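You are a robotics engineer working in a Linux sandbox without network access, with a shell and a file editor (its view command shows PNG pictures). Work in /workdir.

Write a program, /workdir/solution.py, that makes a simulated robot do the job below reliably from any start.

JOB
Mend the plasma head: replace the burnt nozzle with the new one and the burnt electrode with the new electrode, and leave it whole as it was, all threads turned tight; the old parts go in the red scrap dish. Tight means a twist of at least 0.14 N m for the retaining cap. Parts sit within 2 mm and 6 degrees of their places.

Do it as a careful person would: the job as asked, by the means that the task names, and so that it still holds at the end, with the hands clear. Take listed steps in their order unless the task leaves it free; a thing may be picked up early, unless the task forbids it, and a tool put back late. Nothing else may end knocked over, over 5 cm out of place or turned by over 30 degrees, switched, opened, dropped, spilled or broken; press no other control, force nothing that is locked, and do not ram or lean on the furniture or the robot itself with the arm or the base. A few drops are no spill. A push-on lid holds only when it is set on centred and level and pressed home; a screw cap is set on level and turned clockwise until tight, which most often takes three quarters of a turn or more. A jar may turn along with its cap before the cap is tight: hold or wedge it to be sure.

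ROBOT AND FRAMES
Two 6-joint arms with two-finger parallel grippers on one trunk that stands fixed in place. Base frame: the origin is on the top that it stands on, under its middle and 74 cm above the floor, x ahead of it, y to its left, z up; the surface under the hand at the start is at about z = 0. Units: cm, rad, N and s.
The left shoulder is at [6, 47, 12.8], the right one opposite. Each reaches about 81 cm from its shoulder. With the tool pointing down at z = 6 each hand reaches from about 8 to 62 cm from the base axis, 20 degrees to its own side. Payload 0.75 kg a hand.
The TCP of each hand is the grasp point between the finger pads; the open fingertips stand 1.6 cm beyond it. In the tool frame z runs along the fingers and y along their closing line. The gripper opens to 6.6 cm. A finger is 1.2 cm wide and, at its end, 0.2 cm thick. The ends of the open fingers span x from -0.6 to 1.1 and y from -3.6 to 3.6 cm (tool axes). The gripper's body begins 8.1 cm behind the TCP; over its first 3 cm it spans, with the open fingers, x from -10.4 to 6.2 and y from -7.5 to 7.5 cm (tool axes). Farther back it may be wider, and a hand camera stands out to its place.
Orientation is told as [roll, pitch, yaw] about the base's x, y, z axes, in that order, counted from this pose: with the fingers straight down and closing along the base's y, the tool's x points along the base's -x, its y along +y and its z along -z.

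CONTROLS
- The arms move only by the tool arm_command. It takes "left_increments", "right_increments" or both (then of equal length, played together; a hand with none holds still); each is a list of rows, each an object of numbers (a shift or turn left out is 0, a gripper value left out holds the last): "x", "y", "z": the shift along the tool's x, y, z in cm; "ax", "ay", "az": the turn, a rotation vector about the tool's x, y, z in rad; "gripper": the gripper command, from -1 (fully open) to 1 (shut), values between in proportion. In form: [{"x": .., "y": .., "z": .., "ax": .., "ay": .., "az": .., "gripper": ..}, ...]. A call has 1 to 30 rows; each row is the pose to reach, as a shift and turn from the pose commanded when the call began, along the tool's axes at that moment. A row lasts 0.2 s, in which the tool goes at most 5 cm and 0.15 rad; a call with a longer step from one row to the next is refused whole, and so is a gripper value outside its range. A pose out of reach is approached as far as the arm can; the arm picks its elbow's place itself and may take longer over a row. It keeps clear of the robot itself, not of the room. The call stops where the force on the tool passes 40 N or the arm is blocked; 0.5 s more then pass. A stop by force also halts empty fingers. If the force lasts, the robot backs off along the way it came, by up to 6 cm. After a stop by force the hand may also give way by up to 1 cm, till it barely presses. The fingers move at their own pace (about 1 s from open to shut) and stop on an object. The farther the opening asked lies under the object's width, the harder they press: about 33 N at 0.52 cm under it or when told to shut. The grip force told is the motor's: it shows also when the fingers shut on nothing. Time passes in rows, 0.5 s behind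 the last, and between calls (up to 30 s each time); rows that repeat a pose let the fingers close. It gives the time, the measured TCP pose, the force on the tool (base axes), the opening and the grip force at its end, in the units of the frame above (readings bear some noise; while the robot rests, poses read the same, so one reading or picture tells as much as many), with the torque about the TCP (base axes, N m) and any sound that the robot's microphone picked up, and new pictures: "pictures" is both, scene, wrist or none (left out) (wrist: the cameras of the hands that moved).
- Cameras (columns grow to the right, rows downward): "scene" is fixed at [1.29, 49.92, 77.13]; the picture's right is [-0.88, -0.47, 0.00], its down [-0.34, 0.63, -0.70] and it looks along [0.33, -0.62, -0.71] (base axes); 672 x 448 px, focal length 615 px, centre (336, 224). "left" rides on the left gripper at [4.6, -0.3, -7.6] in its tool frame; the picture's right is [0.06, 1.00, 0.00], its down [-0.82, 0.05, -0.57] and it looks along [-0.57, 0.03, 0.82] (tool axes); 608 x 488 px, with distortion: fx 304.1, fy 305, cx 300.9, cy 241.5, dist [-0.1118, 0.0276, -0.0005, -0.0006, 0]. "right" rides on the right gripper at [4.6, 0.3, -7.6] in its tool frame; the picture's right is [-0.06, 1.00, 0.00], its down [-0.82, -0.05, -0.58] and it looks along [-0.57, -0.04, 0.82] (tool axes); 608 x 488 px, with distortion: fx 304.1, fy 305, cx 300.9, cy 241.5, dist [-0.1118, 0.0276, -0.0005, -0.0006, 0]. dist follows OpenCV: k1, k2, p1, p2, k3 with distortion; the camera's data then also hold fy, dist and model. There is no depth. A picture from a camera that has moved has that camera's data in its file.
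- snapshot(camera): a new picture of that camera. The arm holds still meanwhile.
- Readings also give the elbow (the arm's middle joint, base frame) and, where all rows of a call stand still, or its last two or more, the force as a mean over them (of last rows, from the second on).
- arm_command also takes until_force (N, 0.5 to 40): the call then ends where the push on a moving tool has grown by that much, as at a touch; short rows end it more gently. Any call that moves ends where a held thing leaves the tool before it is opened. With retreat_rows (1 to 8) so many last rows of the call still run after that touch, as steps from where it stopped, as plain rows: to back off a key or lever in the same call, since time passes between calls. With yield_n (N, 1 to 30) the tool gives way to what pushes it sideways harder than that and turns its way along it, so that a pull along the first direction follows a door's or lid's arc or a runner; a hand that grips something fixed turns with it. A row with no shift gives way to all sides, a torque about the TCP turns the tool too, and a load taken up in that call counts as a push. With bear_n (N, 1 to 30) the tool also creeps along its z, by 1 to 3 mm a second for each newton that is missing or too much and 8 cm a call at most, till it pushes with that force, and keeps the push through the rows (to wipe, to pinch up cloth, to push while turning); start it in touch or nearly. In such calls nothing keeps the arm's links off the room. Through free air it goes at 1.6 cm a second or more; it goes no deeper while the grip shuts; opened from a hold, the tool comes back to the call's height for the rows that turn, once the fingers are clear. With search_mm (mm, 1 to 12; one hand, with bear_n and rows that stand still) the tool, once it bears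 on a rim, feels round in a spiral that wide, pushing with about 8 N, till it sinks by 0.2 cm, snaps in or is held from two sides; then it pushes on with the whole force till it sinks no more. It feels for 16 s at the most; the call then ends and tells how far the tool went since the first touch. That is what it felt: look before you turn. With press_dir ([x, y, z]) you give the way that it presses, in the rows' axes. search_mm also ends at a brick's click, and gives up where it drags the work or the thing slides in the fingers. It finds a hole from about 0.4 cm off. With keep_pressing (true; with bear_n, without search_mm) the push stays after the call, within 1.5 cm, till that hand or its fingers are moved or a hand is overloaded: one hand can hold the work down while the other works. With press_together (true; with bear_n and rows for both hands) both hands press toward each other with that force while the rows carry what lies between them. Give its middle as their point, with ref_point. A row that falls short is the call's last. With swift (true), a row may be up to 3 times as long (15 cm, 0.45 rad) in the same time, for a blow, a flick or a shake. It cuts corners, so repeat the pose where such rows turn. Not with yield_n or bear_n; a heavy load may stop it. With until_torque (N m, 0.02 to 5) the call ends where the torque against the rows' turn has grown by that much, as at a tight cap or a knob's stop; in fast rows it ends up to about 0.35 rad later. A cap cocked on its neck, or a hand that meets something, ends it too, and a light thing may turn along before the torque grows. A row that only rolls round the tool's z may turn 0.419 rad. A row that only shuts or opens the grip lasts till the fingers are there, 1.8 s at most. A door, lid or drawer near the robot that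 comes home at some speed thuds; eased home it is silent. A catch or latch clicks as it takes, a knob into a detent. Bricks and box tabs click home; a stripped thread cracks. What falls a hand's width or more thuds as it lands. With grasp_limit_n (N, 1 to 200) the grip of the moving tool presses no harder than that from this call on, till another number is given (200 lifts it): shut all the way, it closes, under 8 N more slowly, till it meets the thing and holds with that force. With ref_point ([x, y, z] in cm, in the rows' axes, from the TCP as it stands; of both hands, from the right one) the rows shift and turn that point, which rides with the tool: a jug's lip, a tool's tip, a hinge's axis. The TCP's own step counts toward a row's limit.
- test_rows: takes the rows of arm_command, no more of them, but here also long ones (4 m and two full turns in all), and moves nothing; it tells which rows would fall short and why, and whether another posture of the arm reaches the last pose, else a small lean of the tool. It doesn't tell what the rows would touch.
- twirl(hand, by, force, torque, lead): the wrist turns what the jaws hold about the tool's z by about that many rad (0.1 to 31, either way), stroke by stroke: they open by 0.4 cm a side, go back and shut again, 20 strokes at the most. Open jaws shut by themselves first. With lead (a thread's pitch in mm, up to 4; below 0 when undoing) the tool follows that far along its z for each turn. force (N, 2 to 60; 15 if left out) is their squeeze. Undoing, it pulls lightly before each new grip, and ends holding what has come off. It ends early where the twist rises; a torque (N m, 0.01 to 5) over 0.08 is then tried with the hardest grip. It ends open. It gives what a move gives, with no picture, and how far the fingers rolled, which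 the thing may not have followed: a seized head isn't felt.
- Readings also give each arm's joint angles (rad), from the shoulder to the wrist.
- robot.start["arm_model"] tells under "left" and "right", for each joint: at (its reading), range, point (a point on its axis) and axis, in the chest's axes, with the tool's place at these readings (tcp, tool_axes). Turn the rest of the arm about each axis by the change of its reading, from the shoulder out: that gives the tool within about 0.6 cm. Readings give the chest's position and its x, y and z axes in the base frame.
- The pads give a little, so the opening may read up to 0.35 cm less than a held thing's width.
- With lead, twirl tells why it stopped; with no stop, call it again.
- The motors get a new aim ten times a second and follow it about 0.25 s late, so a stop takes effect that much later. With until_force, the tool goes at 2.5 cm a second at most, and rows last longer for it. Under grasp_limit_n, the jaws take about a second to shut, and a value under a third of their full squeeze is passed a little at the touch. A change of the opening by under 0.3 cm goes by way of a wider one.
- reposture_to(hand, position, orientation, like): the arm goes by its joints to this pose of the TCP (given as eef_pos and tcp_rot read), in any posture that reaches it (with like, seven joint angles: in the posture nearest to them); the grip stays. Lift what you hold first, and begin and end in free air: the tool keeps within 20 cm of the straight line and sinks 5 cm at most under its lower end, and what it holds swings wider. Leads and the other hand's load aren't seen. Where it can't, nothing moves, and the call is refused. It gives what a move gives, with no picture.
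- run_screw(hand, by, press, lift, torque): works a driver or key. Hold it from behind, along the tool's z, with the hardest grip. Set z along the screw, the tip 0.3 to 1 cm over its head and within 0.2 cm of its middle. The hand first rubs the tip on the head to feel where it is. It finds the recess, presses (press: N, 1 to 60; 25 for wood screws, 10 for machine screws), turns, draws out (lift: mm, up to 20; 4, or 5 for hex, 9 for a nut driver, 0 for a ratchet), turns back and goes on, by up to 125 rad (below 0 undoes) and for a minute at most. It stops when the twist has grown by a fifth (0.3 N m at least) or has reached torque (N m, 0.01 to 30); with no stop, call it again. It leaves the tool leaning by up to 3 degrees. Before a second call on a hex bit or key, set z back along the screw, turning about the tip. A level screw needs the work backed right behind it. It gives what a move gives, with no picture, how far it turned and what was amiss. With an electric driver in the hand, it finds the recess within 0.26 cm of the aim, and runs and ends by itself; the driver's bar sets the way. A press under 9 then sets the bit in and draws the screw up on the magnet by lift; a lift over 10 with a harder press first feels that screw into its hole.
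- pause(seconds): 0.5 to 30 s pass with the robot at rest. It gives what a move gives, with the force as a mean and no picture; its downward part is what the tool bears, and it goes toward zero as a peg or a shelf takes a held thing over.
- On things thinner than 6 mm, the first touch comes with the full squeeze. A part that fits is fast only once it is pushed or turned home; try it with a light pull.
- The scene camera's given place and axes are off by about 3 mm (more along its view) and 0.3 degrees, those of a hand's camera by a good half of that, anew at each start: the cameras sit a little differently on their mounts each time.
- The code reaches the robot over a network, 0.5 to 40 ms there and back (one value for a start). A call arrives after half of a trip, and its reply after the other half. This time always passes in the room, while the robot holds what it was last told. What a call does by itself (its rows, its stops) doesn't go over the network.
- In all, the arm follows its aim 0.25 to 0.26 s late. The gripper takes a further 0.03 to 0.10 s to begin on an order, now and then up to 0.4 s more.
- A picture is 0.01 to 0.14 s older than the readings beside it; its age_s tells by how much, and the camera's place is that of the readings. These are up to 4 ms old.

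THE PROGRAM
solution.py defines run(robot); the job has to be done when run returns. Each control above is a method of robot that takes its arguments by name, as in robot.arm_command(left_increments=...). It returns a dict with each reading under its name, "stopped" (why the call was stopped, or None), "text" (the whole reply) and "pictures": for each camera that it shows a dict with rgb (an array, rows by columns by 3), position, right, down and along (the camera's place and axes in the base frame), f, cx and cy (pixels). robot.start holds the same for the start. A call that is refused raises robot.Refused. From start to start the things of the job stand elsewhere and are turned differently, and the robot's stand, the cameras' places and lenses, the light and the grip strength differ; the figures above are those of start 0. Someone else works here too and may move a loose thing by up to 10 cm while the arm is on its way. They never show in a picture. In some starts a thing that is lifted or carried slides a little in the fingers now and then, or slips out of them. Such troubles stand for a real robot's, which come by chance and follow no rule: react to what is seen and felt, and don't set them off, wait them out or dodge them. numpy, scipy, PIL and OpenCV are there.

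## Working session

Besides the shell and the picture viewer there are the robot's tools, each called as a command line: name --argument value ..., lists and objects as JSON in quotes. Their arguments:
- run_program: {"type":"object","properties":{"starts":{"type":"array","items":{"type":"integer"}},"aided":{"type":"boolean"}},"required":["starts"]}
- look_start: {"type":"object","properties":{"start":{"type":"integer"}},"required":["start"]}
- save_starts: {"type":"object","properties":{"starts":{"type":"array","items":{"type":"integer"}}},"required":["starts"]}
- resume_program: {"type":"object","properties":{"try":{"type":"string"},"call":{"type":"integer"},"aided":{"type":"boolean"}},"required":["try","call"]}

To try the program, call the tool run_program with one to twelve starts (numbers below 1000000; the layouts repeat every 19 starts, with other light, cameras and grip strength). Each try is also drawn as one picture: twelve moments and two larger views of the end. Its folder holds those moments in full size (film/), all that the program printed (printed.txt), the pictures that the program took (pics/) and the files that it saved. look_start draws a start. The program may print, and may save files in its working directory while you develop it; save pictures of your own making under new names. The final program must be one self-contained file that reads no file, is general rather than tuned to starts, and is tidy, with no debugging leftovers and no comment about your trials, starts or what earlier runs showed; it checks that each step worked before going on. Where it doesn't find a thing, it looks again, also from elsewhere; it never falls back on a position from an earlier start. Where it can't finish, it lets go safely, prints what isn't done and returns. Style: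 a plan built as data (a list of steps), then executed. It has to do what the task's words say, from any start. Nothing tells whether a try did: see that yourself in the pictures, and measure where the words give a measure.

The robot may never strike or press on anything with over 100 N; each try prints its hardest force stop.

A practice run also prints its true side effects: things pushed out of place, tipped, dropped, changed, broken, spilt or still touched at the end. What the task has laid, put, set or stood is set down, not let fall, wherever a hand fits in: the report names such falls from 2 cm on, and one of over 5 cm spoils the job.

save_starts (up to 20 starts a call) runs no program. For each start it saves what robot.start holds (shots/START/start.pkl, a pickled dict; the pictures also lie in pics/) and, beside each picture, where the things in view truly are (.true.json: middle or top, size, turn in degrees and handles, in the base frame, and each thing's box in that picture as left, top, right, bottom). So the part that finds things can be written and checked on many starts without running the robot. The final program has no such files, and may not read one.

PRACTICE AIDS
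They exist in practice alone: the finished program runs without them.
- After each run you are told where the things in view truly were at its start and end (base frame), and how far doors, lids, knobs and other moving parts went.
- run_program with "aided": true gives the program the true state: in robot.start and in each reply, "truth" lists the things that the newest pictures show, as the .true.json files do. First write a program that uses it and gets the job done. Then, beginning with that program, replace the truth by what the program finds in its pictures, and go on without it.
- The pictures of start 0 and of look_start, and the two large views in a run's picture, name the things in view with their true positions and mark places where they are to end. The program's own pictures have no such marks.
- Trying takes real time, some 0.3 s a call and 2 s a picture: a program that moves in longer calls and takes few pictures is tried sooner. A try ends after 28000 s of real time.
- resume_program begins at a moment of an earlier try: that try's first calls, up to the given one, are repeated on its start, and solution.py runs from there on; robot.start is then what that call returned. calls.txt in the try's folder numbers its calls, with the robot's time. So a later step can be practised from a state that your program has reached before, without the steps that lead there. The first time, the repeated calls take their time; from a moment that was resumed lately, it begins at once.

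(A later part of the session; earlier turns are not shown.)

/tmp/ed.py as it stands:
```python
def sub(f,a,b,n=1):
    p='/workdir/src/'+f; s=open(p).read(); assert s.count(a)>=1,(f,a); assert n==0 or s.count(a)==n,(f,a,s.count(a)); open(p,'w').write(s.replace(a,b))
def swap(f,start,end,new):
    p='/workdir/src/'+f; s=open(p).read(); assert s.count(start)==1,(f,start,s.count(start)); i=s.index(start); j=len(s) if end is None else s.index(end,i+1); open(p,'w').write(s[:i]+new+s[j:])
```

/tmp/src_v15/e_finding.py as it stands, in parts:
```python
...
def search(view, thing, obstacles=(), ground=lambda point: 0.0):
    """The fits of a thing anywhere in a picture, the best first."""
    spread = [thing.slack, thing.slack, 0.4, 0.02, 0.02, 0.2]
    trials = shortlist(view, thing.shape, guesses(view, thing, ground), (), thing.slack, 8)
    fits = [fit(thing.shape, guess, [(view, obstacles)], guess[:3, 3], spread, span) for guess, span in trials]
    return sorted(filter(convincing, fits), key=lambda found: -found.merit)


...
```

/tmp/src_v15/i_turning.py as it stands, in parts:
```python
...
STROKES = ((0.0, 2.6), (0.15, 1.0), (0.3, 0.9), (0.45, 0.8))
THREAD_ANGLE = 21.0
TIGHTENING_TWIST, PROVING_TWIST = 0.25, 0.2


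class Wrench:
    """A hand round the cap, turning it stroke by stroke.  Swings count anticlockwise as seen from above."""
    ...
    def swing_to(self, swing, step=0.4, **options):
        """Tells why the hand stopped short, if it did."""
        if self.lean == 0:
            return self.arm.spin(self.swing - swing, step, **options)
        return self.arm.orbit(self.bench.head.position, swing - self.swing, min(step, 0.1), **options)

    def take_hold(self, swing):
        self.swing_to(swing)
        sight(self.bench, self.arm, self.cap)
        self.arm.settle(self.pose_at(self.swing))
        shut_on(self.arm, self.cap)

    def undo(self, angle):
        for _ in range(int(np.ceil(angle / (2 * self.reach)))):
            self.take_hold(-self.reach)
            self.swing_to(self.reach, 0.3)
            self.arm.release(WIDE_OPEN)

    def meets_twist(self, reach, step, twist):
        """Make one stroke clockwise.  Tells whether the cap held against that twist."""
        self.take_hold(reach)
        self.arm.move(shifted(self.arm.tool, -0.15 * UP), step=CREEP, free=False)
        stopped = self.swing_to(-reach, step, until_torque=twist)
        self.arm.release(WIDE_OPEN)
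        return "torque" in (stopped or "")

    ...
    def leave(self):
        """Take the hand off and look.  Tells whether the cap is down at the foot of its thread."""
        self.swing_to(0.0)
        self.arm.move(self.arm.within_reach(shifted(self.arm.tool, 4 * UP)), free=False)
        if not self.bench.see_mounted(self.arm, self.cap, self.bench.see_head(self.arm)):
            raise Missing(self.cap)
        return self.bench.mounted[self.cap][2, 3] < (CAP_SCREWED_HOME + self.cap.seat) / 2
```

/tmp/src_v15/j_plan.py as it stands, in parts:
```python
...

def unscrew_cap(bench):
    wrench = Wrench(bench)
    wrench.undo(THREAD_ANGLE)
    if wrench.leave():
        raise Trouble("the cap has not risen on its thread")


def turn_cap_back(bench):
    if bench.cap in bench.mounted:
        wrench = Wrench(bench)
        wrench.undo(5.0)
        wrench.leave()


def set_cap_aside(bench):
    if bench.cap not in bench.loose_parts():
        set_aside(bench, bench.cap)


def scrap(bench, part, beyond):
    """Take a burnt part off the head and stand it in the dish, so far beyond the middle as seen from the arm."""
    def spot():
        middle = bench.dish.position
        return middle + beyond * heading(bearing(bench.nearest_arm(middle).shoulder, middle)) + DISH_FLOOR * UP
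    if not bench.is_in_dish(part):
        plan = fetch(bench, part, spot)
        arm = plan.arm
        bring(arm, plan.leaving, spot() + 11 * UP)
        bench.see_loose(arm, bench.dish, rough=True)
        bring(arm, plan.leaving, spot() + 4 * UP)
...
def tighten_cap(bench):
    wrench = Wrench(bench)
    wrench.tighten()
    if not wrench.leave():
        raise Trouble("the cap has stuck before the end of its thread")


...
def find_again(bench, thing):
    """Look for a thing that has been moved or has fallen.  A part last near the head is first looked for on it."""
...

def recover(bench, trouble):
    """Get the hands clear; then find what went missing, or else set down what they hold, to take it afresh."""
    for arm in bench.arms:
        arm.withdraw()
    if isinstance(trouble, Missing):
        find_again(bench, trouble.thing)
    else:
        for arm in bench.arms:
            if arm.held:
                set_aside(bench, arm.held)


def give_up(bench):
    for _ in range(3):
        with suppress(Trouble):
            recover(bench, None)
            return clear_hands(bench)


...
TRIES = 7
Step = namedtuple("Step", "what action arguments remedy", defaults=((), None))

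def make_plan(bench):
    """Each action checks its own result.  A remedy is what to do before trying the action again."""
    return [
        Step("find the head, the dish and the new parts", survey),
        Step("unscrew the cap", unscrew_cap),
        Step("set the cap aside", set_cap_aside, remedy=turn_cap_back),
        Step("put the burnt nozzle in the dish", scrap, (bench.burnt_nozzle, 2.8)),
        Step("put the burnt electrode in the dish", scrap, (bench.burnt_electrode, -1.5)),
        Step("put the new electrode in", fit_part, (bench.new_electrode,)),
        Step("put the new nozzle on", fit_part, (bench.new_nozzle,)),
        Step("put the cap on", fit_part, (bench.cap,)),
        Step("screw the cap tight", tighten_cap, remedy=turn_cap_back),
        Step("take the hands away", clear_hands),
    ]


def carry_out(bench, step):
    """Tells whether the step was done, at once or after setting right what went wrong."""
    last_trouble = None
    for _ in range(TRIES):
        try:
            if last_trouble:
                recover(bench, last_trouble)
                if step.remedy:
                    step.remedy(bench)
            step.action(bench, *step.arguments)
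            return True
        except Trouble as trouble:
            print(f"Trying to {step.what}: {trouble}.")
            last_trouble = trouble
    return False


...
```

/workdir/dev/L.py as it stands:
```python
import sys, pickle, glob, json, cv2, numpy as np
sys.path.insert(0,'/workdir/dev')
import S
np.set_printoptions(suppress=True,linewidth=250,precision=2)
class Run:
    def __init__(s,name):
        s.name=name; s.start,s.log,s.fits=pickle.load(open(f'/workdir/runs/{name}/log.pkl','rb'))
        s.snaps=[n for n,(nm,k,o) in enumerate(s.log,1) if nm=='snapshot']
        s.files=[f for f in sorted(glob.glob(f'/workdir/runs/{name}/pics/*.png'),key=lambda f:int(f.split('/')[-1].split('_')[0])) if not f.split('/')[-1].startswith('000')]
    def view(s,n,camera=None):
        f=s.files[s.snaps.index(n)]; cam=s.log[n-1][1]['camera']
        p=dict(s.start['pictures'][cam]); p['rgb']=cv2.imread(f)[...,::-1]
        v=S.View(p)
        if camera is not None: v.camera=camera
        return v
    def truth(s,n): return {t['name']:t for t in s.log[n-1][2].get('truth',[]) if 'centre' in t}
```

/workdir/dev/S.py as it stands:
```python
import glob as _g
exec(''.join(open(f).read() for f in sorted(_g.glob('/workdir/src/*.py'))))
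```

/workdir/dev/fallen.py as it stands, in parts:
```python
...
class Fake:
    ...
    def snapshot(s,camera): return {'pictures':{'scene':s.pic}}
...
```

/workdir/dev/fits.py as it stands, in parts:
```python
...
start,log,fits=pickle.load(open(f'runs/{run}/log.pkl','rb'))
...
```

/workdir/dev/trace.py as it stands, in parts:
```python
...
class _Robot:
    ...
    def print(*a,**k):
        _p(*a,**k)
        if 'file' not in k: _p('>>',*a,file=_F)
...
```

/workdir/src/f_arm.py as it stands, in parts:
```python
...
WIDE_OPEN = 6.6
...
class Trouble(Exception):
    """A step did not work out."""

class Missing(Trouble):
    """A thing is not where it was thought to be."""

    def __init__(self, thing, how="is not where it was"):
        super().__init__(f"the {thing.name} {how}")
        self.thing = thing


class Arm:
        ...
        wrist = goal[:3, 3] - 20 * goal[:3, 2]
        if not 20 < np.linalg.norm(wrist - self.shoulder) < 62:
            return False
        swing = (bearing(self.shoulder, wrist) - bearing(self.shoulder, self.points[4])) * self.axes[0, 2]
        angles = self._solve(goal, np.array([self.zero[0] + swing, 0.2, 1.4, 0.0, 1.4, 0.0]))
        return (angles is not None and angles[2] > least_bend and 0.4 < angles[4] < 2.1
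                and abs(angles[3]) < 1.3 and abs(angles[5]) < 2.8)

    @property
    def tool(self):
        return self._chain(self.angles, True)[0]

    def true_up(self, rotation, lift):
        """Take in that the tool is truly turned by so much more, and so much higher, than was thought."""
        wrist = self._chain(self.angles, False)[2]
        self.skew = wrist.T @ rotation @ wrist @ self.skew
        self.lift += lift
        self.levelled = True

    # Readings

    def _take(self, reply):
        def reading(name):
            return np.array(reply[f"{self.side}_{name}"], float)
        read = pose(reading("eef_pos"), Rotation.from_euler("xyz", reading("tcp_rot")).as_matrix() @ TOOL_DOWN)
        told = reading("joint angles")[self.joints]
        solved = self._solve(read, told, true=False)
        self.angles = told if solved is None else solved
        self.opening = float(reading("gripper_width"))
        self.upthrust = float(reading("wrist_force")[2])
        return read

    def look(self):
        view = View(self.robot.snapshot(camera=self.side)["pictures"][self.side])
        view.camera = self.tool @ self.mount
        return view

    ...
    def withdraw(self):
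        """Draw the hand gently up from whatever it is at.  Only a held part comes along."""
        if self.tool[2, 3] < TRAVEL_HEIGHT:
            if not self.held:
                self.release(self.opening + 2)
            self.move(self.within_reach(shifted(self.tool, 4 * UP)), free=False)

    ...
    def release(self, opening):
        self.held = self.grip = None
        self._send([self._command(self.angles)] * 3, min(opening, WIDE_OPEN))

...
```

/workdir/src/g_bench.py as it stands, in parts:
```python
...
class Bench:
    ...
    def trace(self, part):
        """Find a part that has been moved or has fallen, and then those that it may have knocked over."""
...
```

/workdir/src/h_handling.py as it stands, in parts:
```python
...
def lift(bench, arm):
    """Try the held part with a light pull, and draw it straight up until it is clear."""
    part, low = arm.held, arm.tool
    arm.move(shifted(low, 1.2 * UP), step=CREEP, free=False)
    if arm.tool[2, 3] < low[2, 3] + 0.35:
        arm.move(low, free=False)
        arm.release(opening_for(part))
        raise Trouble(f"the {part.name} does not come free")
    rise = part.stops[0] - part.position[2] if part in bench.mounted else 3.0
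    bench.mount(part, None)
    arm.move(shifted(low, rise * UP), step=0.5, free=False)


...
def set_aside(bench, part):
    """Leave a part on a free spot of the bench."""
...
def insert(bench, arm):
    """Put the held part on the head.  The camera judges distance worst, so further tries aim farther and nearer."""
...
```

```bash
cd /workdir && python3 - <<'E'
import sys; sys.path.insert(0,'/tmp')
from ed import *
sub('f_arm.py','''class Missing(Trouble):''','''class Stuck(Trouble):
    """A part does not move as it should."""


class Missing(Trouble):''')
sub('h_handling.py','raise Trouble(f"the {part.name} does not come free")','raise Stuck(f"the {part.name} does not come free")')
sub('i_turning.py','''THREAD_ANGLE = 21.0
TIGHTENING_TWIST, PROVING_TWIST = 0.25, 0.2
''','''THREAD_ANGLE = 19.9
UNDOING_TWIST, TIGHTENING_TWIST, PROVING_TWIST = 0.3, 0.25, 0.2
''')
swap('i_turning.py','    def undo(','    def meets_twist(','''    @property
    def cap_is_down(self):
        return self.bench.mounted[self.cap][2, 3] < (CAP_SCREWED_HOME + self.cap.seat) / 2

    def undo(self, angle):
        """Turn the cap back by that angle, in equal strokes.  Near the top of its thread it is not forced."""
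        for _ in range(int(np.ceil(angle / (2 * self.reach))) + 4):
            reach = min(angle / np.ceil(angle / (2 * self.reach) - 0.05) / 2, self.reach)
            self.take_hold(-reach)
            start = self.swing
            stopped = self.swing_to(reach, 0.3, until_torque=UNDOING_TWIST)
            angle -= self.swing - start
            self.arm.release(WIDE_OPEN)
            if angle < 0.4 or stopped and not self.cap_is_down:
                return
        raise Trouble("the cap does not turn back")

''')
sub('i_turning.py','''        return self.bench.mounted[self.cap][2, 3] < (CAP_SCREWED_HOME + self.cap.seat) / 2
''','''        return self.cap_is_down
''',0)
s=open('/workdir/src/i_turning.py').read().replace('''    def cap_is_down(self):
        return self.cap_is_down
''','''    def cap_is_down(self):
        """Whether the cap was last seen near the foot of its thread."""
        return self.bench.mounted[self.cap][2, 3] < (CAP_SCREWED_HOME + self.cap.seat) / 2
''').replace('''        """Take the hand off and look.  Tells whether the cap is down at the foot of its thread."""''','''        """Take the hand off and look."""''').replace('''            raise Missing(self.cap)
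        return self.cap_is_down
''','''            raise Missing(self.cap)


''')
open('/workdir/src/i_turning.py','w').write(s)
swap('j_plan.py','def unscrew_cap(','def set_cap_aside(','''def unscrew_cap(bench):
    wrench = Wrench(bench)
    if wrench.cap_is_down:
        wrench.undo(THREAD_ANGLE)
    wrench.leave()
    if wrench.cap_is_down:
        raise Trouble("the cap has not risen on its thread")


''')
sub('j_plan.py','''    if not wrench.leave():
        raise Trouble("the cap has stuck before the end of its thread")''','''    wrench.leave()
    if not wrench.cap_is_down:
        raise Stuck("the cap has stuck before the end of its thread")''')
swap('j_plan.py','def recover(','def give_up(','''def turn_cap_back(bench):
    wrench = Wrench(bench)
    wrench.undo(3.5)
    wrench.leave()


def recover(bench, trouble):
    """Get the hands clear; then find what went missing, ease a stuck cap, or set down what is held, to take it
    afresh."""
    for arm in bench.arms:
        arm.withdraw()
    if isinstance(trouble, Missing):
        find_again(bench, trouble.thing)
    elif isinstance(trouble, Stuck) and bench.cap in bench.mounted:
        turn_cap_back(bench)
    else:
        for arm in bench.arms:
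            if arm.held:
                set_aside(bench, arm.held)


''')
sub('j_plan.py','Step = namedtuple("Step", "what action arguments remedy", defaults=((), None))','Step = namedtuple("Step", "what action arguments", defaults=((),))')
sub('j_plan.py','"""Each action checks its own result.  A remedy is what to do before trying the action again."""','"""Each action checks its own result, and raises Trouble if that is not as it should be."""')
sub('j_plan.py',', remedy=turn_cap_back','',2)
sub('j_plan.py','''                if step.remedy:
                    step.remedy(bench)
''','')
E
cat src/i_turning.py | sed -n 40,95p; grep -h "seated retaining cap.*leave\|mounted retaining cap" runs/01[67]_*/trace.txt | wc -l;  python3 - <<'E'
import sys; sys.path.insert(0,'/workdir/dev')
from L import *
import re
E=[];F=[]
for p in sorted(glob.glob('/workdir/runs/01[67]_*')):
    r=Run(p.split('/')[-1]); n=0
    for l in open(p+'/trace.txt'):
        m=re.match(r' *(\d+) snapshot',l)
        if m: n=int(m[1])
        m=re.search(r'(mounted|seated) retaining cap True \[(.*?)\]',l)
        if m and 'retaining cap' in r.truth(n): (E if m[1]=='mounted' else F).append((float(m[2].split()[2]),r.truth(n)['retaining cap']['centre'][2]))
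for X in (E,F):
    X=np.array(X)
    for z in (12.3,12.4,12.5,12.6,12.7):
        a=X[abs(X[:,1]-z)<.01,0]
        if len(a): print(z,len(a),'%.2f ± %.2f'%(a.mean(),a.std()),a.min(),a.max())
E
```

```text
    def take_hold(self, swing):
        self.swing_to(swing)
        sight(self.bench, self.arm, self.cap)
        self.arm.settle(self.pose_at(self.swing))
        shut_on(self.arm, self.cap)

    @property
    def cap_is_down(self):
        """Whether the cap was last seen near the foot of its thread."""
        return self.bench.mounted[self.cap][2, 3] < (CAP_SCREWED_HOME + self.cap.seat) / 2

    def undo(self, angle):
        """Turn the cap back by that angle, in equal strokes.  Near the top of its thread it is not forced."""
        for _ in range(int(np.ceil(angle / (2 * self.reach))) + 4):
            reach = min(angle / np.ceil(angle / (2 * self.reach) - 0.05) / 2, self.reach)
            self.take_hold(-reach)
            start = self.swing
            stopped = self.swing_to(reach, 0.3, until_torque=UNDOING_TWIST)
            angle -= self.swing - start
            self.arm.release(WIDE_OPEN)
            if angle < 0.4 or stopped and not self.cap_is_down:
                return
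        raise Trouble("the cap does not turn back")

    def meets_twist(self, reach, step, twist):
        """Make one stroke clockwise.  Tells whether the cap held against that twist."""
        self.take_hold(reach)
        self.arm.move(shifted(self.arm.tool, -0.15 * UP), step=CREEP, free=False)
        stopped = self.swing_to(-reach, step, until_torque=twist)
        self.arm.release(WIDE_OPEN)
        return "torque" in (stopped or "")

    def tighten(self):
        for _ in range(int(np.ceil(1.6 * THREAD_ANGLE / (2 * self.reach)))):
            if self.meets_twist(self.reach, 0.18, TIGHTENING_TWIST) and self.meets_twist(0.4, 0.06, PROVING_TWIST):
                return
        raise Trouble("the cap does not come tight")

    def leave(self):
        """Take the hand off and look."""
        self.swing_to(0.0)
        self.arm.move(self.arm.within_reach(shifted(self.arm.tool, 4 * UP)), free=False)
        if not self.bench.see_mounted(self.arm, self.cap, self.bench.see_head(self.arm)):
            raise Missing(self.cap)


495
12.3 119 10.09 ± 0.04 10.01 10.19
12.4 29 10.19 ± 0.02 10.14 10.25
12.5 49 10.30 ± 0.02 10.25 10.35
12.6 53 10.43 ± 0.03 10.37 10.53
12.7 193 10.52 ± 0.03 10.44 10.65
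12.3 24 10.06 ± 0.04 9.99 10.14
12.7 52 10.52 ± 0.03 10.45 10.62
```

```bash
cd /workdir && python3 - <<'E'
import sys; sys.path.insert(0,'/tmp')
from ed import *
swap('i_turning.py','''    def cap_is_down(''','    def undo(','''    def risen(self):
        """How far up its thread the cap was last seen, from 0 to 1."""
        return (self.bench.mounted[self.cap][2, 3] - CAP_SCREWED_HOME) / (self.cap.seat - CAP_SCREWED_HOME)

''')
sub('i_turning.py','if angle < 0.4 or stopped and not self.cap_is_down:','if angle < 0.4 or (stopped and self.risen > 0.6):')
sub('j_plan.py','if wrench.cap_is_down:','if wrench.risen < 0.5:',2)
sub('j_plan.py','if not wrench.cap_is_down:','if wrench.risen > 0.3:')
E
dev/build.sh; for s in 24 32 36; do grep -n -B3 -A12 ">> Trying" runs/017_start$s/trace.txt | grep -v "fit " | cut -c1-200; done | head -70
```

```text
1832 solution.py
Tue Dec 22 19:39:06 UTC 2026
235-155 t220 r n5 move<lift<pick_up<fetch [ 20.16 -10.8    5.72] F [-0.3, 0.0, -6.0] Tz -0.03 w 1.2
236-156 t221 r n4 move<lift<pick_up<fetch [ 20.22 -10.77   7.5 ] F [0.5, 1.4, -6.6] Tz -0.03 w 1.2
237-157 t223 r n16 move<travel<bring<fit_part [ 20.36 -10.79  21.25] F [1.3, 4.1, 3.3] Tz -0.02 w 0.0 stopped in row 8 (right hand): the held thing left the tool; the commanded pose is now the measure
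238:>> Trying to put the new electrode in: the new electrode has slipped out of the fingers.
239-158 t224 r n3 release<withdraw<recover<carry_out [ 20.44 -10.75  21.44] F [3.2, 7.1, 1.1] Tz 0.01 w 1.99
240-159 t226 r n4 move<withdraw<recover<carry_out [ 20.41 -10.85  26.03] F [-2.4, -6.8, -6.5] Tz -0.02 w 1.99
241-161 t229 r n8 move<travel<stand_off<_look_round [ 18.78 -13.8   23.17] F [-2.3, -8.1, -3.8] Tz 0.02 w 6.58
242-162 snapshot right ne[17.1,-9.4,0.7]/90
243-      spot new electrode 1.00/135 middle [16.51 -9.68  0.31] axis [-0.98  0.19 -0.  ] TRUE ([17.1, -9.4, 0.7], 90, -101.0) 0.8s
244-== put the new electrode in
245-163 t233 r n14 move<travel<go_home<make_way [ 32.27 -44.95  26.29] F [-5.6, 0.6, -5.1] Tz -0.06 w 6.58
246-164 snapshot scene 
247-165 t247 r n21 move<travel<approach<pick_up [15.86 -9.65  8.08] F [0.2, 0.3, 4.7] Tz 0.02 w 2.6
248-166 snapshot right 
249-      spot new electrode 0.91/169 middle [16.96 -9.92  0.49] axis [-0.97  0.23  0.  ] TRUE ([17.1, -9.4, 0.7], 90, -101.0) 1.6s
270-   seated new electrode False [ 0.  0. 10.] tilt 0.0 fit_part<carry_out
271:>> Trying to put the new electrode in: the new electrode is not where it was.
272-169 t229 r n3 release<withdraw<recover<carry_out [38.99  6.75 19.07] F [-5.3, -9.4, -4.4] Tz -0.02 w 5.5
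273-170 t231 r n4 move<withdraw<recover<carry_out [39.04  6.78 23.18] F [-10.6, -17.2, -7.1] Tz 0.01 w 5.5
274-171 t235 r n19 move<travel<go_home<make_way [ 32.04 -45.32  26.18] F [0.7, 1.1, -4.2] Tz -0.03 w 6.62
275-172 t238 l n15 move<travel<stand_off<look_at_head [36.62 10.21 22.64] F [-8.1, 11.1, -6.4] Tz 0.0 w 6.62
276-173 snapshot left 
282-   seated new electrode True [-0.02 -0.01 10.71] tilt 1.9 find_again<recover
283-== put the new electrode in
256-157 t224 r n5 shut<shut_on<grasp<pick_up [ 27.83 -26.34   3.67] F [-0.3, -0.7, 0.8] Tz -0.03 w 2.44
257-158 t226 r n5 move<lift<pick_up<fetch [ 27.84 -26.26   4.79] F [1.0, 0.3, -9.4] Tz -0.02 w 2.41
258-159 t228 r n4 move<lift<pick_up<fetch [ 27.94 -26.28   6.81] F [1.9, 1.7, -5.5] Tz 0.0 w 0.86
259:>> Trying to put the new nozzle on: the new nozzle has slipped out of the fingers.
260-160 t229 r n3 release<withdraw<recover<carry_out [ 27.99 -26.26   6.83] F [2.9, 2.0, 0.3] Tz -0.04 w 2.88
261-161 t230 r n4 move<withdraw<recover<carry_out [ 27.94 -26.15  10.84] F [0.4, 1.6, -6.5] Tz 0.04 w 2.88
262-162 t232 r n6 move<travel<stand_off<_look_round [ 25.66 -28.56  22.9 ] F [-5.4, -4.9, -4.6] Tz -0.01 w 6.56
263-163 snapshot right nn[28.2,-27.3,2.5]/0
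264-      spot new nozzle 0.82/140 middle [ 28.63 -27.12   2.11] axis [-0.01 -0.    1.  ] TRUE ([28.2, -27.3, 2.5], 0, -127.0) 1.1s
265-== put the new nozzle on
266-164 t236 r n12 move<travel<approach<pick_up [ 28.76 -27.18   9.59] F [-0.6, -0.6, 5.0] Tz -0.04 w 4.68
267-165 snapshot right 
268-      spot new nozzle 0.76/124 middle [ 28.12 -26.95   2.73] axis [ 0. -0.  1.] TRUE ([28.2, -27.3, 2.5], 0, -127.0) 2.0s
270-166 t240 r n3 move<settle<close_in<pick_up [ 28.09 -26.97   6.96] F [0.8, -0.1, 4.7] Tz -0.05 w 4.68
271-167 snapshot right 
--
325-199 t277 r n5 move<lift<pick_up<fetch [24.17 -8.69  3.89] F [0.8, 0.9, -8.1] Tz 0.08 w 4.82
326-200 t278 r n4 move<lift<pick_up<fetch [24.15 -8.72  5.68] F [-0.2, 0.7, -7.6] Tz 0.05 w 4.82
327-201 t280 r n14 move<travel<bring<fit_part [24.2  -8.68 20.96] F [1.7, 3.2, 3.9] Tz -0.01 w 1.26 stopped in row 7 (right hand): the held thing left the tool; the commanded pose is now the measured 
328:>> Trying to put the cap on: the retaining cap has slipped out of the fingers.
329-202 t281 r n3 release<withdraw<recover<carry_out [24.18 -8.68 20.85] F [0.7, -0.8, -4.7] Tz 0.05 w 3.26
330-203 t282 r n4 move<withdraw<recover<carry_out [24.12 -8.69 25.23] F [-4.4, -9.0, -5.4] Tz 0.01 w 3.26
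331-205 t286 r n9 move<travel<stand_off<_look_round [ 22.76 -11.79  22.92] F [-4.7, -9.2, -5.4] Tz -0.02 w 6.55
332-206 snapshot right rc[26.5,-12.8,2.5]/90
333-      spot retaining cap 0.85/170 middle [ 26.66 -12.29   2.32] axis [ 0.82 -0.57 -0.01] TRUE ([26.5, -12.8, 2.5], 90, 56.0) 1.2s
334-== put the cap on
335-207 t290 r n14 move<travel<go_home<make_way [ 32.03 -45.05  25.89] F [-6.6, 0.1, -6.0] Tz -0.01 w 6.55
336-208 snapshot scene 
337-209 t309 r n30 move<travel<approach<pick_up [ 26.92 -12.46   9.39] F [1.8, 0.3, 3.1] Tz 0.16 w 6.17
338-210 snapshot right 
339-      spot retaining cap 0.96/188 middle [ 26.18 -12.79   1.67] axis [ 0.83 -0.56 -0.01] TRUE ([26.5, -12.8, 2.5], 90, 56.0) 1.9s
```

```bash
cd /workdir && sed -n 236,325p runs/017_start32/trace.txt | grep -v "fit see_head\|settle" | cut -c1-175; python3 dev/fits.py 017_start32 out 164 168 173
```

```text
150 snapshot right ne[39.2,7.5,15.6]/1
      held True 0.78/186 foot-head [ 0.17  0.04 13.3 ] tilt 0.1 slid [-0.2  -0.01  3.22] ERR [-0.03 -0.06 -0.  ] 1 0.8s
155 snapshot right ne[39.0,7.3,15.6]/1
      held True 0.74/187 foot-head [-0.03 -0.12 13.18] tilt 0.5 slid [-0.21 -0.01  3.23] ERR [-0.02 -0.   -0.12] 1 0.9s
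159 snapshot right ne[39.0,7.4,15.5]/1
      held True 0.80/186 foot-head [ 0.01  0.04 13.27] tilt 0.4 slid [-0.2  -0.01  3.23] ERR [0.01 0.02 0.07] 1 0.9s
160 t220 r n4 move<push_home<insert<fit_part [38.8   6.52 16.33] F [-1.1, -4.9, -0.6] Tz 0.02 w 1.2
161 snapshot right ne[38.9,7.4,14.2]/1
      held True 0.69/130 foot-head [-0.11 -0.08 11.91] tilt 0.5 slid [-0.14 -0.    3.2 ] ERR [-0.02 -0.1   0.01] 1 1.0s
162 t222 r n3 move<push_home<insert<fit_part [38.97  6.56 15.66] F [-9.7, -12.8, -4.4] Tz -0.02 w 1.2
163 snapshot right ne[39.1,7.4,13.5]/0
      held True 0.64/113 foot-head [ 0.04 -0.11 11.27] tilt 0.1 slid [-0.1  -0.    3.18] ERR [-0.06 -0.1   0.07] 0 0.7s
164 t224 r n4 move<push_home<insert<fit_part [38.88  6.64 14.66] F [1.9, 3.2, 5.0] Tz -0.01 w 1.2
165 snapshot right sr[39.1,7.4,11.4]/0 ne[39.0,7.4,12.5]/0
      held True 0.57/87 foot-head [-0.04 -0.09 10.25] tilt 0.5 slid [-0.08  0.01  3.18] ERR [-0.04 -0.07  0.05] 0 0.9s
166 t226 r n3 release<let_go<insert<fit_part [38.83  6.69 14.67] F [3.4, 5.8, -0.2] Tz -0.03 w 3.49
167 t228 r n4 move<let_go<insert<fit_part [38.89  6.71 18.6 ] F [-1.1, -0.9, -6.1] Tz -0.04 w 3.49
168 snapshot right sr[39.1,7.3,11.6]/10 ne[39.2,7.3,12.4]/8
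      fit fitted<see_mounted<_sm 0.11/10 at [39.2   7.11 10.17] tilt 0.5 moved [ 0.01 -0.    0.17]
   seated new electrode False [ 0.  0. 10.] tilt 0.0 fit_part<carry_out
>> Trying to put the new electrode in: the new electrode is not where it was.
169 t229 r n3 release<withdraw<recover<carry_out [38.99  6.75 19.07] F [-5.3, -9.4, -4.4] Tz -0.02 w 5.5
170 t231 r n4 move<withdraw<recover<carry_out [39.04  6.78 23.18] F [-10.6, -17.2, -7.1] Tz 0.01 w 5.5
171 t235 r n19 move<travel<go_home<make_way [ 32.04 -45.32  26.18] F [0.7, 1.1, -4.2] Tz -0.03 w 6.62
172 t238 l n15 move<travel<stand_off<look_at_head [36.62 10.21 22.64] F [-8.1, 11.1, -6.4] Tz 0.0 w 6.62
173 snapshot left 
      fit fitted<_rough_head<see_head 0.65/314 at [39.17  7.66 -0.08] tilt 0.1 moved [-0.04  0.59 -0.08]
      fit _rough_head<see_head 0.81/281 at [39.17  7.66 -0.07] tilt 0.1 moved [-0.01 -0.    0.  ]
      fit fitted<_rough_head<see_head 0.64/313 at [39.17  7.66 -0.07] tilt 0.1 moved [0.01 0.01 0.  ]
      fit fitted<see_mounted<_sm 0.76/89 at [39.14  7.7  10.71] tilt 1.9 moved [0.03 0.01 0.71]
   seated new electrode True [-0.02 -0.01 10.71] tilt 1.9 find_again<recover
== put the new electrode in
174 t242 l n4 move<travel<approach<pick_up [39.39  7.7  20.8 ] F [7.6, -8.0, 6.4] Tz 0.01 w 4.21
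175 snapshot left 
      fit fitted<_rough_head<see_head 0.70/321 at [39.15  7.72  0.07] tilt 0.2 moved [ 0.02 -0.05  0.07]
      fit _rough_head<see_head 0.89/258 at [39.16  7.7   0.05] tilt 0.1 moved [-0.   -0.   -0.02]
      fit fitted<_rough_head<see_head 0.70/321 at [39.16  7.7   0.03] tilt 0.2 moved [ 0.02 -0.   -0.02]
      fit fitted<see_mounted<_sm 0.71/91 at [39.14  7.68 10.83] tilt 3.2 moved [ 0.02 -0.01  0.12]
      mounted new electrode True [-0.04 -0.   10.83] tilt 3.2 sight<approach
177 snapshot left 
      fit fitted<see_mounted<_sm 0.70/85 at [39.13  7.72 10.58] tilt 4.0 moved [ 0.   -0.01 -0.25]
      mounted new electrode True [-0.05 -0.01 10.58] tilt 4.0 sight<close_in
179 snapshot left 
      fit fitted<see_mounted<_sm 0.74/83 at [39.12  7.76 10.38] tilt 4.9 moved [ 0.01 -0.01 -0.2 ]
      mounted new electrode True [-0.07 -0.01 10.38] tilt 4.9 sight<close_in
181 t248 l n5 shut<shut_on<grasp<pick_up [39.44  7.49 14.44] F [0.1, -1.8, -0.6] Tz 0.01 w 1.23
182 t250 l n5 move<lift<pick_up<fetch [39.46  7.51 15.51] F [-2.0, 1.7, -7.9] Tz 0.02 w 1.2
183 t251 l n6 move<lift<pick_up<fetch [39.49  7.51 17.87] F [-11.3, 12.9, -7.4] Tz 0.0 w 1.19
184 t252 l n1 move<travel<bring<fit_part [39.11  7.96 18.83] F [11.8, -13.4, 3.7] Tz -0.02 w 1.19
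185 snapshot left sr[39.1,7.5,11.4]/0 ne[38.8,7.9,16.7]/3
      fit fitted<_rough_head<see_head 0.81/265 at [39.17  7.69  0.02] tilt 0.0 moved [-0.02 -0.02  0.02]
      held True 0.69/159 foot-head [-0.33  0.65 14.54] tilt 3.1 slid [ 0.08 -0.02  3.18] ERR [-0.06  0.04  0.14] 3 0.6s
187 snapshot left ne[39.2,7.3,16.2]/0
      held True 0.68/161 foot-head [ 0.1  -0.03 13.93] tilt 0.4 slid [ 0.06 -0.02  3.21] ERR [-0.1   0.06  0.03] 0 0.6s
189 snapshot left ne[39.1,7.4,15.4]/0
      held True 0.70/161 foot-head [ 0.04  0.03 13.19] tilt 0.2 slid [ 0.07 -0.02  3.2 ] ERR [-0.06  0.02  0.09] 0 0.7s
190 t258 l n4 move<push_home<insert<fit_part [39.33  7.6  16.6 ] F [11.7, -13.7, 4.6] Tz 0.05 w 1.19
191 snapshot left ne[39.1,7.4,14.5]/0
      held True 0.69/157 foot-head [ 0.04  0.05 12.36] tilt 0.9 slid [ 0.08 -0.02  3.15] ERR [-0.08  0.07  0.16] 0 0.8s
192 t260 l n5 move<push_home<insert<fit_part [39.34  7.58 15.06] F [-4.0, 5.5, -0.7] Tz 0.01 w 1.19
193 snapshot left sr[39.0,7.5,11.4]/0 ne[39.0,7.4,12.9]/1Traceback (most recent call last):
  File "/workdir/dev/fits.py", line 9, in <module>
    im=cv2.imread(files[snaps.index(n)]); mine=[f for f in fits if f[0]==n and len(f[2])]
                        ~~~~~~~~~~~^^^
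ValueError: 164 is not in list
```

```bash
cd /workdir && python3 dev/fits.py 017_start32 out 165 168 173; python3 - <<'E'
import sys; sys.path.insert(0,'/workdir/dev')
from L import *
r=Run('017_start32')
for n in range(160,200):
    T=r.truth(n); print(n,r.log[n-1][0][:4],*[(k[:5],T[k]['centre'],T[k]['tilt']) for k in ('swirl ring','new electrode') if k in T],end=' | ' if n%2==0 else '\n')
E
```

```text
160 arm_ ('swirl', [39.0, 7.4, 11.4], 0) ('new e', [38.9, 7.4, 14.2], 1) | 161 snap ('swirl', [39.0, 7.4, 11.4], 0) ('new e', [38.9, 7.4, 14.2], 1)
162 arm_ ('swirl', [39.0, 7.4, 11.4], 0) ('new e', [39.1, 7.4, 13.5], 0) | 163 snap ('swirl', [39.0, 7.4, 11.4], 0) ('new e', [39.1, 7.4, 13.5], 0)
164 arm_ ('swirl', [39.1, 7.4, 11.4], 0) ('new e', [39.0, 7.4, 12.5], 0) | 165 snap ('swirl', [39.1, 7.4, 11.4], 0) ('new e', [39.0, 7.4, 12.5], 0)
166 arm_ ('swirl', [39.1, 7.3, 11.6], 10) ('new e', [39.2, 7.3, 12.4], 8) | 167 arm_ ('swirl', [39.1, 7.3, 11.6], 10) ('new e', [39.2, 7.3, 12.4], 8)
168 snap ('swirl', [39.1, 7.3, 11.6], 10) ('new e', [39.2, 7.3, 12.4], 8) | 169 arm_ ('swirl', [39.1, 7.3, 11.6], 10) ('new e', [39.2, 7.3, 12.4], 8)
170 arm_ ('swirl', [39.1, 7.3, 11.6], 10) ('new e', [39.2, 7.3, 12.4], 8) | 171 arm_ ('swirl', [39.1, 7.3, 11.6], 10) ('new e', [39.2, 7.3, 12.4], 8)
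172 arm_ ('swirl', [39.1, 7.3, 11.6], 10) ('new e', [39.2, 7.3, 12.4], 8) | 173 snap ('swirl', [39.1, 7.3, 11.6], 10) ('new e', [39.2, 7.3, 12.4], 8)
174 arm_ ('swirl', [39.1, 7.3, 11.6], 10) ('new e', [39.2, 7.3, 12.4], 8) | 175 snap ('swirl', [39.1, 7.3, 11.6], 10) ('new e', [39.2, 7.3, 12.4], 8)
176 arm_ ('swirl', [39.1, 7.3, 11.6], 10) ('new e', [39.2, 7.3, 12.4], 8) | 177 snap ('swirl', [39.1, 7.3, 11.6], 10) ('new e', [39.2, 7.3, 12.4], 8)
178 arm_ ('swirl', [39.1, 7.3, 11.6], 10) ('new e', [39.2, 7.3, 12.4], 8) | 179 snap ('swirl', [39.1, 7.3, 11.6], 10) ('new e', [39.2, 7.3, 12.4], 8)
180 arm_ ('swirl', [39.1, 7.3, 11.6], 10) ('new e', [39.2, 7.3, 12.4], 8) | 181 arm_ ('swirl', [39.1, 7.5, 11.4], 1) ('new e', [39.1, 7.4, 12.3], 3)
182 arm_ ('swirl', [39.0, 7.5, 11.4], 0) ('new e', [39.1, 7.4, 13.4], 3) | 183 arm_ ('swirl', [39.1, 7.5, 11.4], 0) ('new e', [39.2, 7.5, 15.8], 3)
184 arm_ ('swirl', [39.1, 7.5, 11.4], 0) ('new e', [38.8, 7.9, 16.7], 3) | 185 snap ('swirl', [39.1, 7.5, 11.4], 0) ('new e', [38.8, 7.9, 16.7], 3)
186 arm_ ('swirl', [39.1, 7.5, 11.4], 0) ('new e', [39.2, 7.3, 16.1], 0) | 187 snap ('swirl', [39.1, 7.5, 11.4], 0) ('new e', [39.2, 7.3, 16.2], 0)
188 arm_ ('swirl', [39.1, 7.5, 11.4], 0) ('new e', [39.1, 7.4, 15.4], 0) | 189 snap ('swirl', [39.1, 7.5, 11.4], 0) ('new e', [39.1, 7.4, 15.4], 0)
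190 arm_ ('swirl', [39.1, 7.5, 11.4], 0) ('new e', [39.1, 7.4, 14.5], 0) | 191 snap ('swirl', [39.1, 7.5, 11.4], 0) ('new e', [39.1, 7.4, 14.5], 0)
192 arm_ ('swirl', [39.0, 7.5, 11.4], 0) ('new e', [39.0, 7.4, 12.9], 1) | 193 snap ('swirl', [39.0, 7.5, 11.4], 0) ('new e', [39.0, 7.4, 12.9], 1)
194 arm_ ('swirl', [39.1, 7.5, 11.4], 0) ('new e', [39.1, 7.5, 12.5], 1) | 195 snap ('swirl', [39.1, 7.5, 11.4], 0) ('new e', [39.1, 7.5, 12.5], 1)
196 arm_ ('swirl', [39.1, 7.5, 11.4], 0) ('new e', [39.1, 7.5, 12.3], 0) | 197 arm_ ('swirl', [39.1, 7.5, 11.4], 0) ('new e', [39.1, 7.5, 12.3], 0)
198 snap ('swirl', [39.1, 7.5, 11.4], 0) ('new e', [39.1, 7.5, 12.3], 0) | 199 arm_ ('swirl', [39.1, 7.5, 11.4], 0) ('new e', [39.1, 7.5, 12.3], 0)
```

View /workdir/view/out.png

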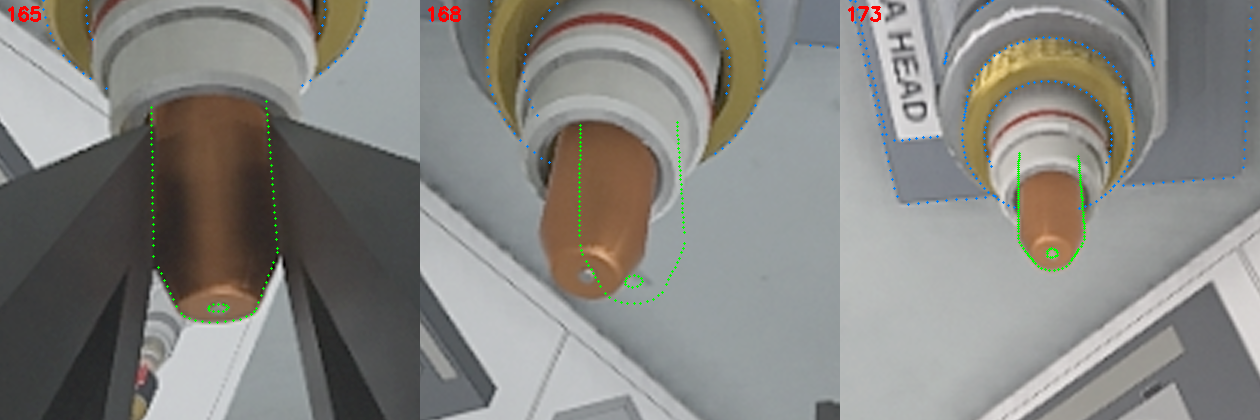

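```bash
cd /workdir && cat > dev/ring.py <<'E'
import sys,os; sys.path.insert(0,'/workdir/dev')
from L import *
import re
for name in sorted(os.path.basename(p) for pat in sys.argv[1:] for p in glob.glob('/workdir/runs/'+pat+'_*')):
    if not os.path.exists(f'/workdir/runs/{name}/log.pkl'): continue
    r=Run(name); tr=open(f'/workdir/runs/{name}/trace.txt').read(); ev=[]; low=[]
    for n in range(1,len(r.log)+1):
        T=r.truth(n); s=T.get('swirl ring'); m=re.search(r'^ *%d t\d+ \w n\d+ (\w+<\w+<\w+).* w (\S+)'%n,tr,re.M)
        if s and m and (s['tilt']>2 or s['centre'][2]>11.5): ev.append((n,m[1],s['tilt'],s['centre'][2]))
        if m and m[1]=='release<let_go<insert' and float(m[2])<3.8:
            e=r.truth(n-1).get('new electrode'); low.append(e and round(e['centre'][2]-2.3,1))
    print(name[4:]+str(low),*ev[:3],end='; ')
E
python3 dev/ring.py 012 013 016 017
```

```text
start1[]; start10[]; start2[10.8]; start3[10.5] (162, 'move<push_home<insert', 6, 11.5) (193, 'move<settle<line_up', 10, 11.6) (194, 'move<settle<line_up', 10, 11.6); start4[]; start5[] (151, 'move<push_home<insert', 3, 11.5); start6[10.8]; start7[] (147, 'move<push_home<insert', 3, 11.5); start8[10.6] (149, 'move<push_home<insert', 3, 11.5) (151, 'move<push_home<insert', 3, 11.5); start9[11.0]; start1[10.6]; start10[10.8]; start11[10.7]; start13[10.7] (158, 'move<push_home<insert', 4, 11.5) (160, 'move<push_home<insert', 6, 11.5) (162, 'move<push_home<insert', 4, 11.5); start14[10.7]; start15[]; start16[10.6] (150, 'move<push_home<insert', 3, 11.5) (152, 'move<push_home<insert', 8, 11.5); start17[10.7]; start18[10.7]; start19[10.9]; start20[10.6]; start4[]; start10[10.4]; start13[10.4]; start15[10.4]; start21[10.4]; start22[10.3]; start23[10.4]; start24[10.6] (112, 'move<lift<pick_up', 5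, 11.6) (113, 'move<lift<pick_up', 5, 14.3); start25[10.5]; start26[10.2]; start27[10.4]; start28[10.5]; start4[10.2]; start15[10.3]; start24[10.4]; start26[10.5]; start29[10.3]; start30[10.4]; start31[10.4] (243, 'move<lift<pick_up', 3, 11.9); start32[10.2, 10.2] (166, 'release<let_go<insert', 10, 11.6) (167, 'move<let_go<insert', 10, 11.6) (169, 'release<withdraw<recover', 10, 11.6); start33[10.4]; start34[10.4]; start35[10.4]; start36[10.3]; start37[10.3]; 
```

```bash
cd /workdir && python3 - <<'E'
import sys; sys.path.insert(0,'/workdir/dev')
from L import *
import re
for name,a,b in (('016_start24',108,122),('017_start31',240,248)):
  r=Run(name); tr=open(f'/workdir/runs/{name}/trace.txt').read()
  for n in range(a,b):
    T=r.truth(n); print(re.search(r'^ *%d (.*)'%n,tr,re.M)[0][:125].ljust(125),*[(k[:8],T[k]['centre'],T[k]['tilt']) for k in ('swirl ring','burnt electrode','burnt nozzle') if k in T])
E
```

```text
108 t176 l n1 move<settle<close_in<pick_up [35.81 -0.84 14.57] F [-8.6, 17.1, -4.7] Tz -0.08 w 4.67                           ('swirl ri', [35.6, -0.6, 11.4], 0) ('burnt no', [35.6, -0.6, 13.9], 0)
109 t176 l n1 move<settle<close_in<pick_up [35.98 -0.96 14.79] F [6.1, -12.2, 0.9] Tz 0.02 w 4.67                             ('swirl ri', [35.6, -0.6, 11.4], 0) ('burnt no', [35.6, -0.6, 13.9], 0)
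110 t177 l n1 move<settle<close_in<pick_up [35.92 -1.03 14.95] F [5.2, -8.7, 1.0] Tz 0.04 w 4.67                              ('swirl ri', [35.6, -0.6, 11.4], 0) ('burnt no', [35.6, -0.6, 13.9], 0)
111 t179 l n5 shut<shut_on<grasp<pick_up [35.93 -1.04 14.97] F [5.1, -8.2, 3.3] Tz 0.06 w 2.46                                ('swirl ri', [35.6, -0.6, 11.4], 0) ('burnt no', [35.5, -0.6, 13.9], 0)
112 t180 l n4 move<lift<pick_up<fetch [35.83 -0.94 15.6 ] F [-9.3, 15.5, -6.6] Tz 0.0 w 2.46                                  ('swirl ri', [35.6, -0.6, 11.6], 5) ('burnt no', [35.4, -0.5, 14.5], 1)
113 t182 l n7 move<lift<pick_up<fetch [35.92 -0.98 18.32] F [-10.5, 18.7, -8.7] Tz -0.02 w 2.46                               ('swirl ri', [35.6, -0.6, 14.3], 5) ('burnt no', [35.5, -0.5, 17.3], 1)
114 t186 l n15 move<travel<bring<scrap [26.75 17.34 14.37] F [0.9, -1.5, 3.9] Tz 0.01 w 2.46                                  ('swirl ri', [35.6, -0.6, 11.4], 0) ('burnt no', [26.1, 17.5, 13.3], 1)
115 snapshot left bn[26.1,17.5,13.3]/1 be[35.6,-0.6,12.3]/0                                                                   ('swirl ri', [35.6, -0.6, 11.4], 0) ('burnt el', [35.6, -0.6, 12.3], 0) ('burnt no', [26.1, 17.5, 13.3], 1)
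116 t190 l n13 move<travel<bring<scrap [27.63 16.87  7.42] F [1.7, -1.8, 4.0] Tz 0.04 w 2.46                                  ('swirl ri', [35.6, -0.6, 11.4], 0) ('burnt el', [35.6, -0.6, 12.3], 0) ('burnt no', [27.2, 17.1, 6.3], 1)
117 snapshot left bn[27.2,17.1,6.3]/1                                                                                         ('swirl ri', [35.6, -0.6, 11.4], 0) ('burnt el', [35.6, -0.6, 12.3], 0) ('burnt no', [27.2, 17.1, 6.3], 1)
118 t191 l n4 move<settle<set_down<scrap [27.34 16.49  4.42] F [1.4, -2.0, 3.7] Tz -0.03 w 2.46                               ('swirl ri', [35.6, -0.6, 11.4], 0) ('burnt el', [35.6, -0.6, 12.3], 0) ('burnt no', [27.0, 16.8, 3.3], 1)
119 t192 l n2 move<set_down<scrap<carry_out [27.45 16.35  3.91] F [1.3, -1.5, 4.7] Tz 0.0 w 2.46                              ('swirl ri', [35.6, -0.6, 11.4], 0) ('burnt el', [35.6, -0.6, 12.3], 0) ('burnt no', [27.1, 16.7, 2.8], 1)
120 t193 l n2 move<set_down<scrap<carry_out [27.4  16.45  3.54] F [1.2, -2.7, 4.8] Tz 0.07 w 2.46                             ('swirl ri', [35.6, -0.6, 11.4], 0) ('burnt el', [35.6, -0.6, 12.3], 0) ('burnt no', [27.1, 16.7, 2.4], 1)
121 t194 l n1 move<set_down<scrap<carry_out [27.46 16.3   3.5 ] F [0.8, 1.0, 9.4] Tz 0.01 w 2.46                              ('swirl ri', [35.6, -0.6, 11.4], 0) ('burnt el', [35.6, -0.6, 12.3], 0) ('burnt no', [27.1, 16.6, 2.4], 0)
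240 t394 l n1 move<settle<close_in<pick_up [37.5  -2.28 15.34] F [11.0, -16.9, 3.4] Tz -0.02 w 4.75                           ('swirl ri', [37.6, -2.1, 11.4], 0) ('burnt no', [37.6, -2.1, 13.9], 0)
241 t394 l n1 move<settle<close_in<pick_up [37.41 -2.36 15.37] F [4.1, -4.0, -1.9] Tz -0.02 w 4.75                            ('swirl ri', [37.6, -2.1, 11.4], 0) ('burnt no', [37.6, -2.1, 13.9], 0)
242 t396 l n5 shut<shut_on<grasp<pick_up [37.36 -2.34 15.41] F [-6.1, 7.6, -0.3] Tz 0.01 w 2.39                               ('swirl ri', [37.6, -2.1, 11.4], 0) ('burnt no', [37.6, -2.1, 14.0], 0)
243 t397 l n5 move<lift<pick_up<fetch [37.23 -2.32 16.16] F [-10.7, 16.5, -6.2] Tz 0.01 w 2.39                                ('swirl ri', [37.6, -2.1, 11.9], 3) ('burnt no', [37.4, -2.1, 14.7], 1)
244 t399 l n6 move<lift<pick_up<fetch [37.34 -2.39 18.62] F [-10.0, 17.7, -7.1] Tz 0.03 w 2.39                                ('swirl ri', [37.6, -2.1, 11.4], 0) ('burnt no', [37.5, -2.2, 17.2], 1)
245 t403 l n16 move<travel<bring<scrap [28.4  18.97 14.65] F [1.0, 0.2, 3.6] Tz 0.0 w 2.39                                    ('swirl ri', [37.6, -2.1, 11.4], 0) ('burnt no', [28.6, 19.2, 13.3], 0)
246 snapshot left bn[28.6,19.2,13.3]/0                                                                                        ('swirl ri', [37.6, -2.1, 11.4], 0) ('burnt no', [28.6, 19.2, 13.3], 0)
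247 t407 l n13 move<travel<bring<scrap [27.16 16.09  7.57] F [1.3, -1.2, 3.9] Tz 0.04 w 2.39                                  ('swirl ri', [37.6, -2.1, 11.4], 0) ('burnt no', [27.4, 16.4, 6.2], 0)
```

```bash
cd /workdir && cat > solution.py <<'E'
def run(robot):
    def tell(o,w):
        T={t['name']:t for t in o.get('truth',[]) if 'centre' in t}
        print(w,o.get('clock'),o.get('left_eef_pos'),*[(n,T[n]['centre'],T[n]['tilt']) for n in ('swirl ring','burnt nozzle','burnt electrode') if n in T])
    tell(robot.snapshot(camera='left'),'snap')
    for s in (0.5,1,2,4):
        tell(robot.pause(seconds=s),'pause')
    tell(robot.snapshot(camera='left'),'snap')
    tell(robot.arm_command(left_increments=[{'az':0.3},{'az':-0.3},{'az':0}]),'twist')
    tell(robot.snapshot(camera='left'),'snap')
    tell(robot.arm_command(left_increments=[{'z':-1},{'z':0}]),'bob')
    tell(robot.snapshot(camera='left'),'snap')
E
```

```text
(no output)
```

resume_program --try "016_start24" --call 113 --aided true

```text
start 24: the program crashed; ended at 192 s after 7 calls; force stops 0; side effects: ts old nozzle is still touched; ts old nozzle does not stay where it was left; picture: runs/019_start24/film.png
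truly, at the start (base frame, cm): plasma head middle [35.6, -0.6, 5.6], turned -62.0 degrees; new electrode middle [20.1, -10.4, 2.3], turned -133.0 degrees; new nozzle middle [29.6, -22.8, 2.5], turned -17.0 degrees; retaining cap middle [35.6, -0.6, 12.3], turned -62.0 degrees; burnt nozzle middle [35.6, -0.6, 13.9], turned -62.0 degrees; red scrap dish top [25.2, 19.2, 0.4], turned -81.0 degrees; red scrap dish middle [25.2, 19.2, 1.4], turned -81.0 degrees; green spares tray middle [25.8, -26.5, 1.2], turned -61.0 degrees; head leaflet middle [59.0, -0.5, 13.3], turned -89.0 degrees; die spring middle [12.0, 3.0, 1.1], turned -85.0 degrees; die spring middle [10.0, -31.0, 1.1], turned -99.0 degrees; insulating bush middle [22.0, 39.0, 1.3], turned -94.0 degrees
truly, at the end (base frame, cm): plasma head middle [35.6, -0.6, 5.6], turned -62.0 degrees; swirl ring middle [35.6, -0.6, 11.4], turned -63.0 degrees; new electrode middle [20.1, -10.4, 2.3], turned -133.0 degrees; new nozzle middle [29.6, -22.8, 2.5], turned -17.0 degrees; retaining cap middle [35.1, -14.6, 2.2], turned -27.0 degrees; burnt nozzle middle [35.5, -0.6, 17.3], turned -61.0 degrees; burnt electrode middle [35.6, -0.6, 12.3], turned -62.0 degrees; red scrap dish top [25.2, 19.2, 0.4], turned -81.0 degrees; head leaflet middle [59.0, -0.5, 13.3], turned -89.0 degrees; red scrap dish middle [25.2, 19.2, 1.4], turned -81.0 degrees; die spring middle [12.0, 3.0, 1.1], turned -85.0 degrees; green spares tray middle [25.8, -26.5, 1.2], turned -61.0 degrees; die spring middle [10.0, -31.0, 1.1], turned -99.0 degrees
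snap None None ('swirl ring', [35.6, -0.6, 14.3], 5) ('burnt nozzle', [35.5, -0.5, 17.3], 1) ('burnt electrode', [35.7, -0.6, 12.3], 2)
pause 183.1 [35.93, -1.02, 18.33] ('swirl ring', [35.6, -0.6, 14.3], 5) ('burnt nozzle', [35.5, -0.6, 17.3], 1) ('burnt electrode', [35.7, -0.6, 12.3], 2)
pause 184.6 [35.94, -1.04, 18.34] ('swirl ring', [35.6, -0.6, 11.4], 0) ('burnt nozzle', [35.5, -0.6, 17.3], 1) ('burnt electrode', [35.6, -0.6, 12.3], 0)
pause 187.2 [35.94, -1.06, 18.36] ('swirl ring', [35.6, -0.6, 11.4], 0) ('burnt nozzle', [35.5, -0.6, 17.3], 1) ('burnt electrode', [35.6, -0.6, 12.3], 0)
pause 191.7 [35.92, -1.06, 18.35] ('swirl ring', [35.6, -0.6, 11.4], 0) ('burnt nozzle', [35.5, -0.6, 17.3], 1) ('burnt electrode', [35.6, -0.6, 12.3], 0)
snap None None ('swirl ring', [35.6, -0.6, 11.4], 0) ('burnt nozzle', [35.5, -0.6, 17.3], 1) ('burnt electrode', [35.6, -0.6, 12.3], 0)
Traceback (most recent call last):
  File "solution.py", line 9, in run
    tell(robot.arm_command(left_increments=[{'az':0.3},{'az':-0.3},{'az':0}]),'twist')
         ~~~~~~~~~~~~~~~~~^^^^^^^^^^^^^^^^^^^^^^^^^^^^^^^^^^^^^^^^^^^^^^^^^^^
Refused: row 2 steps farther than a row can; nothing moved
```

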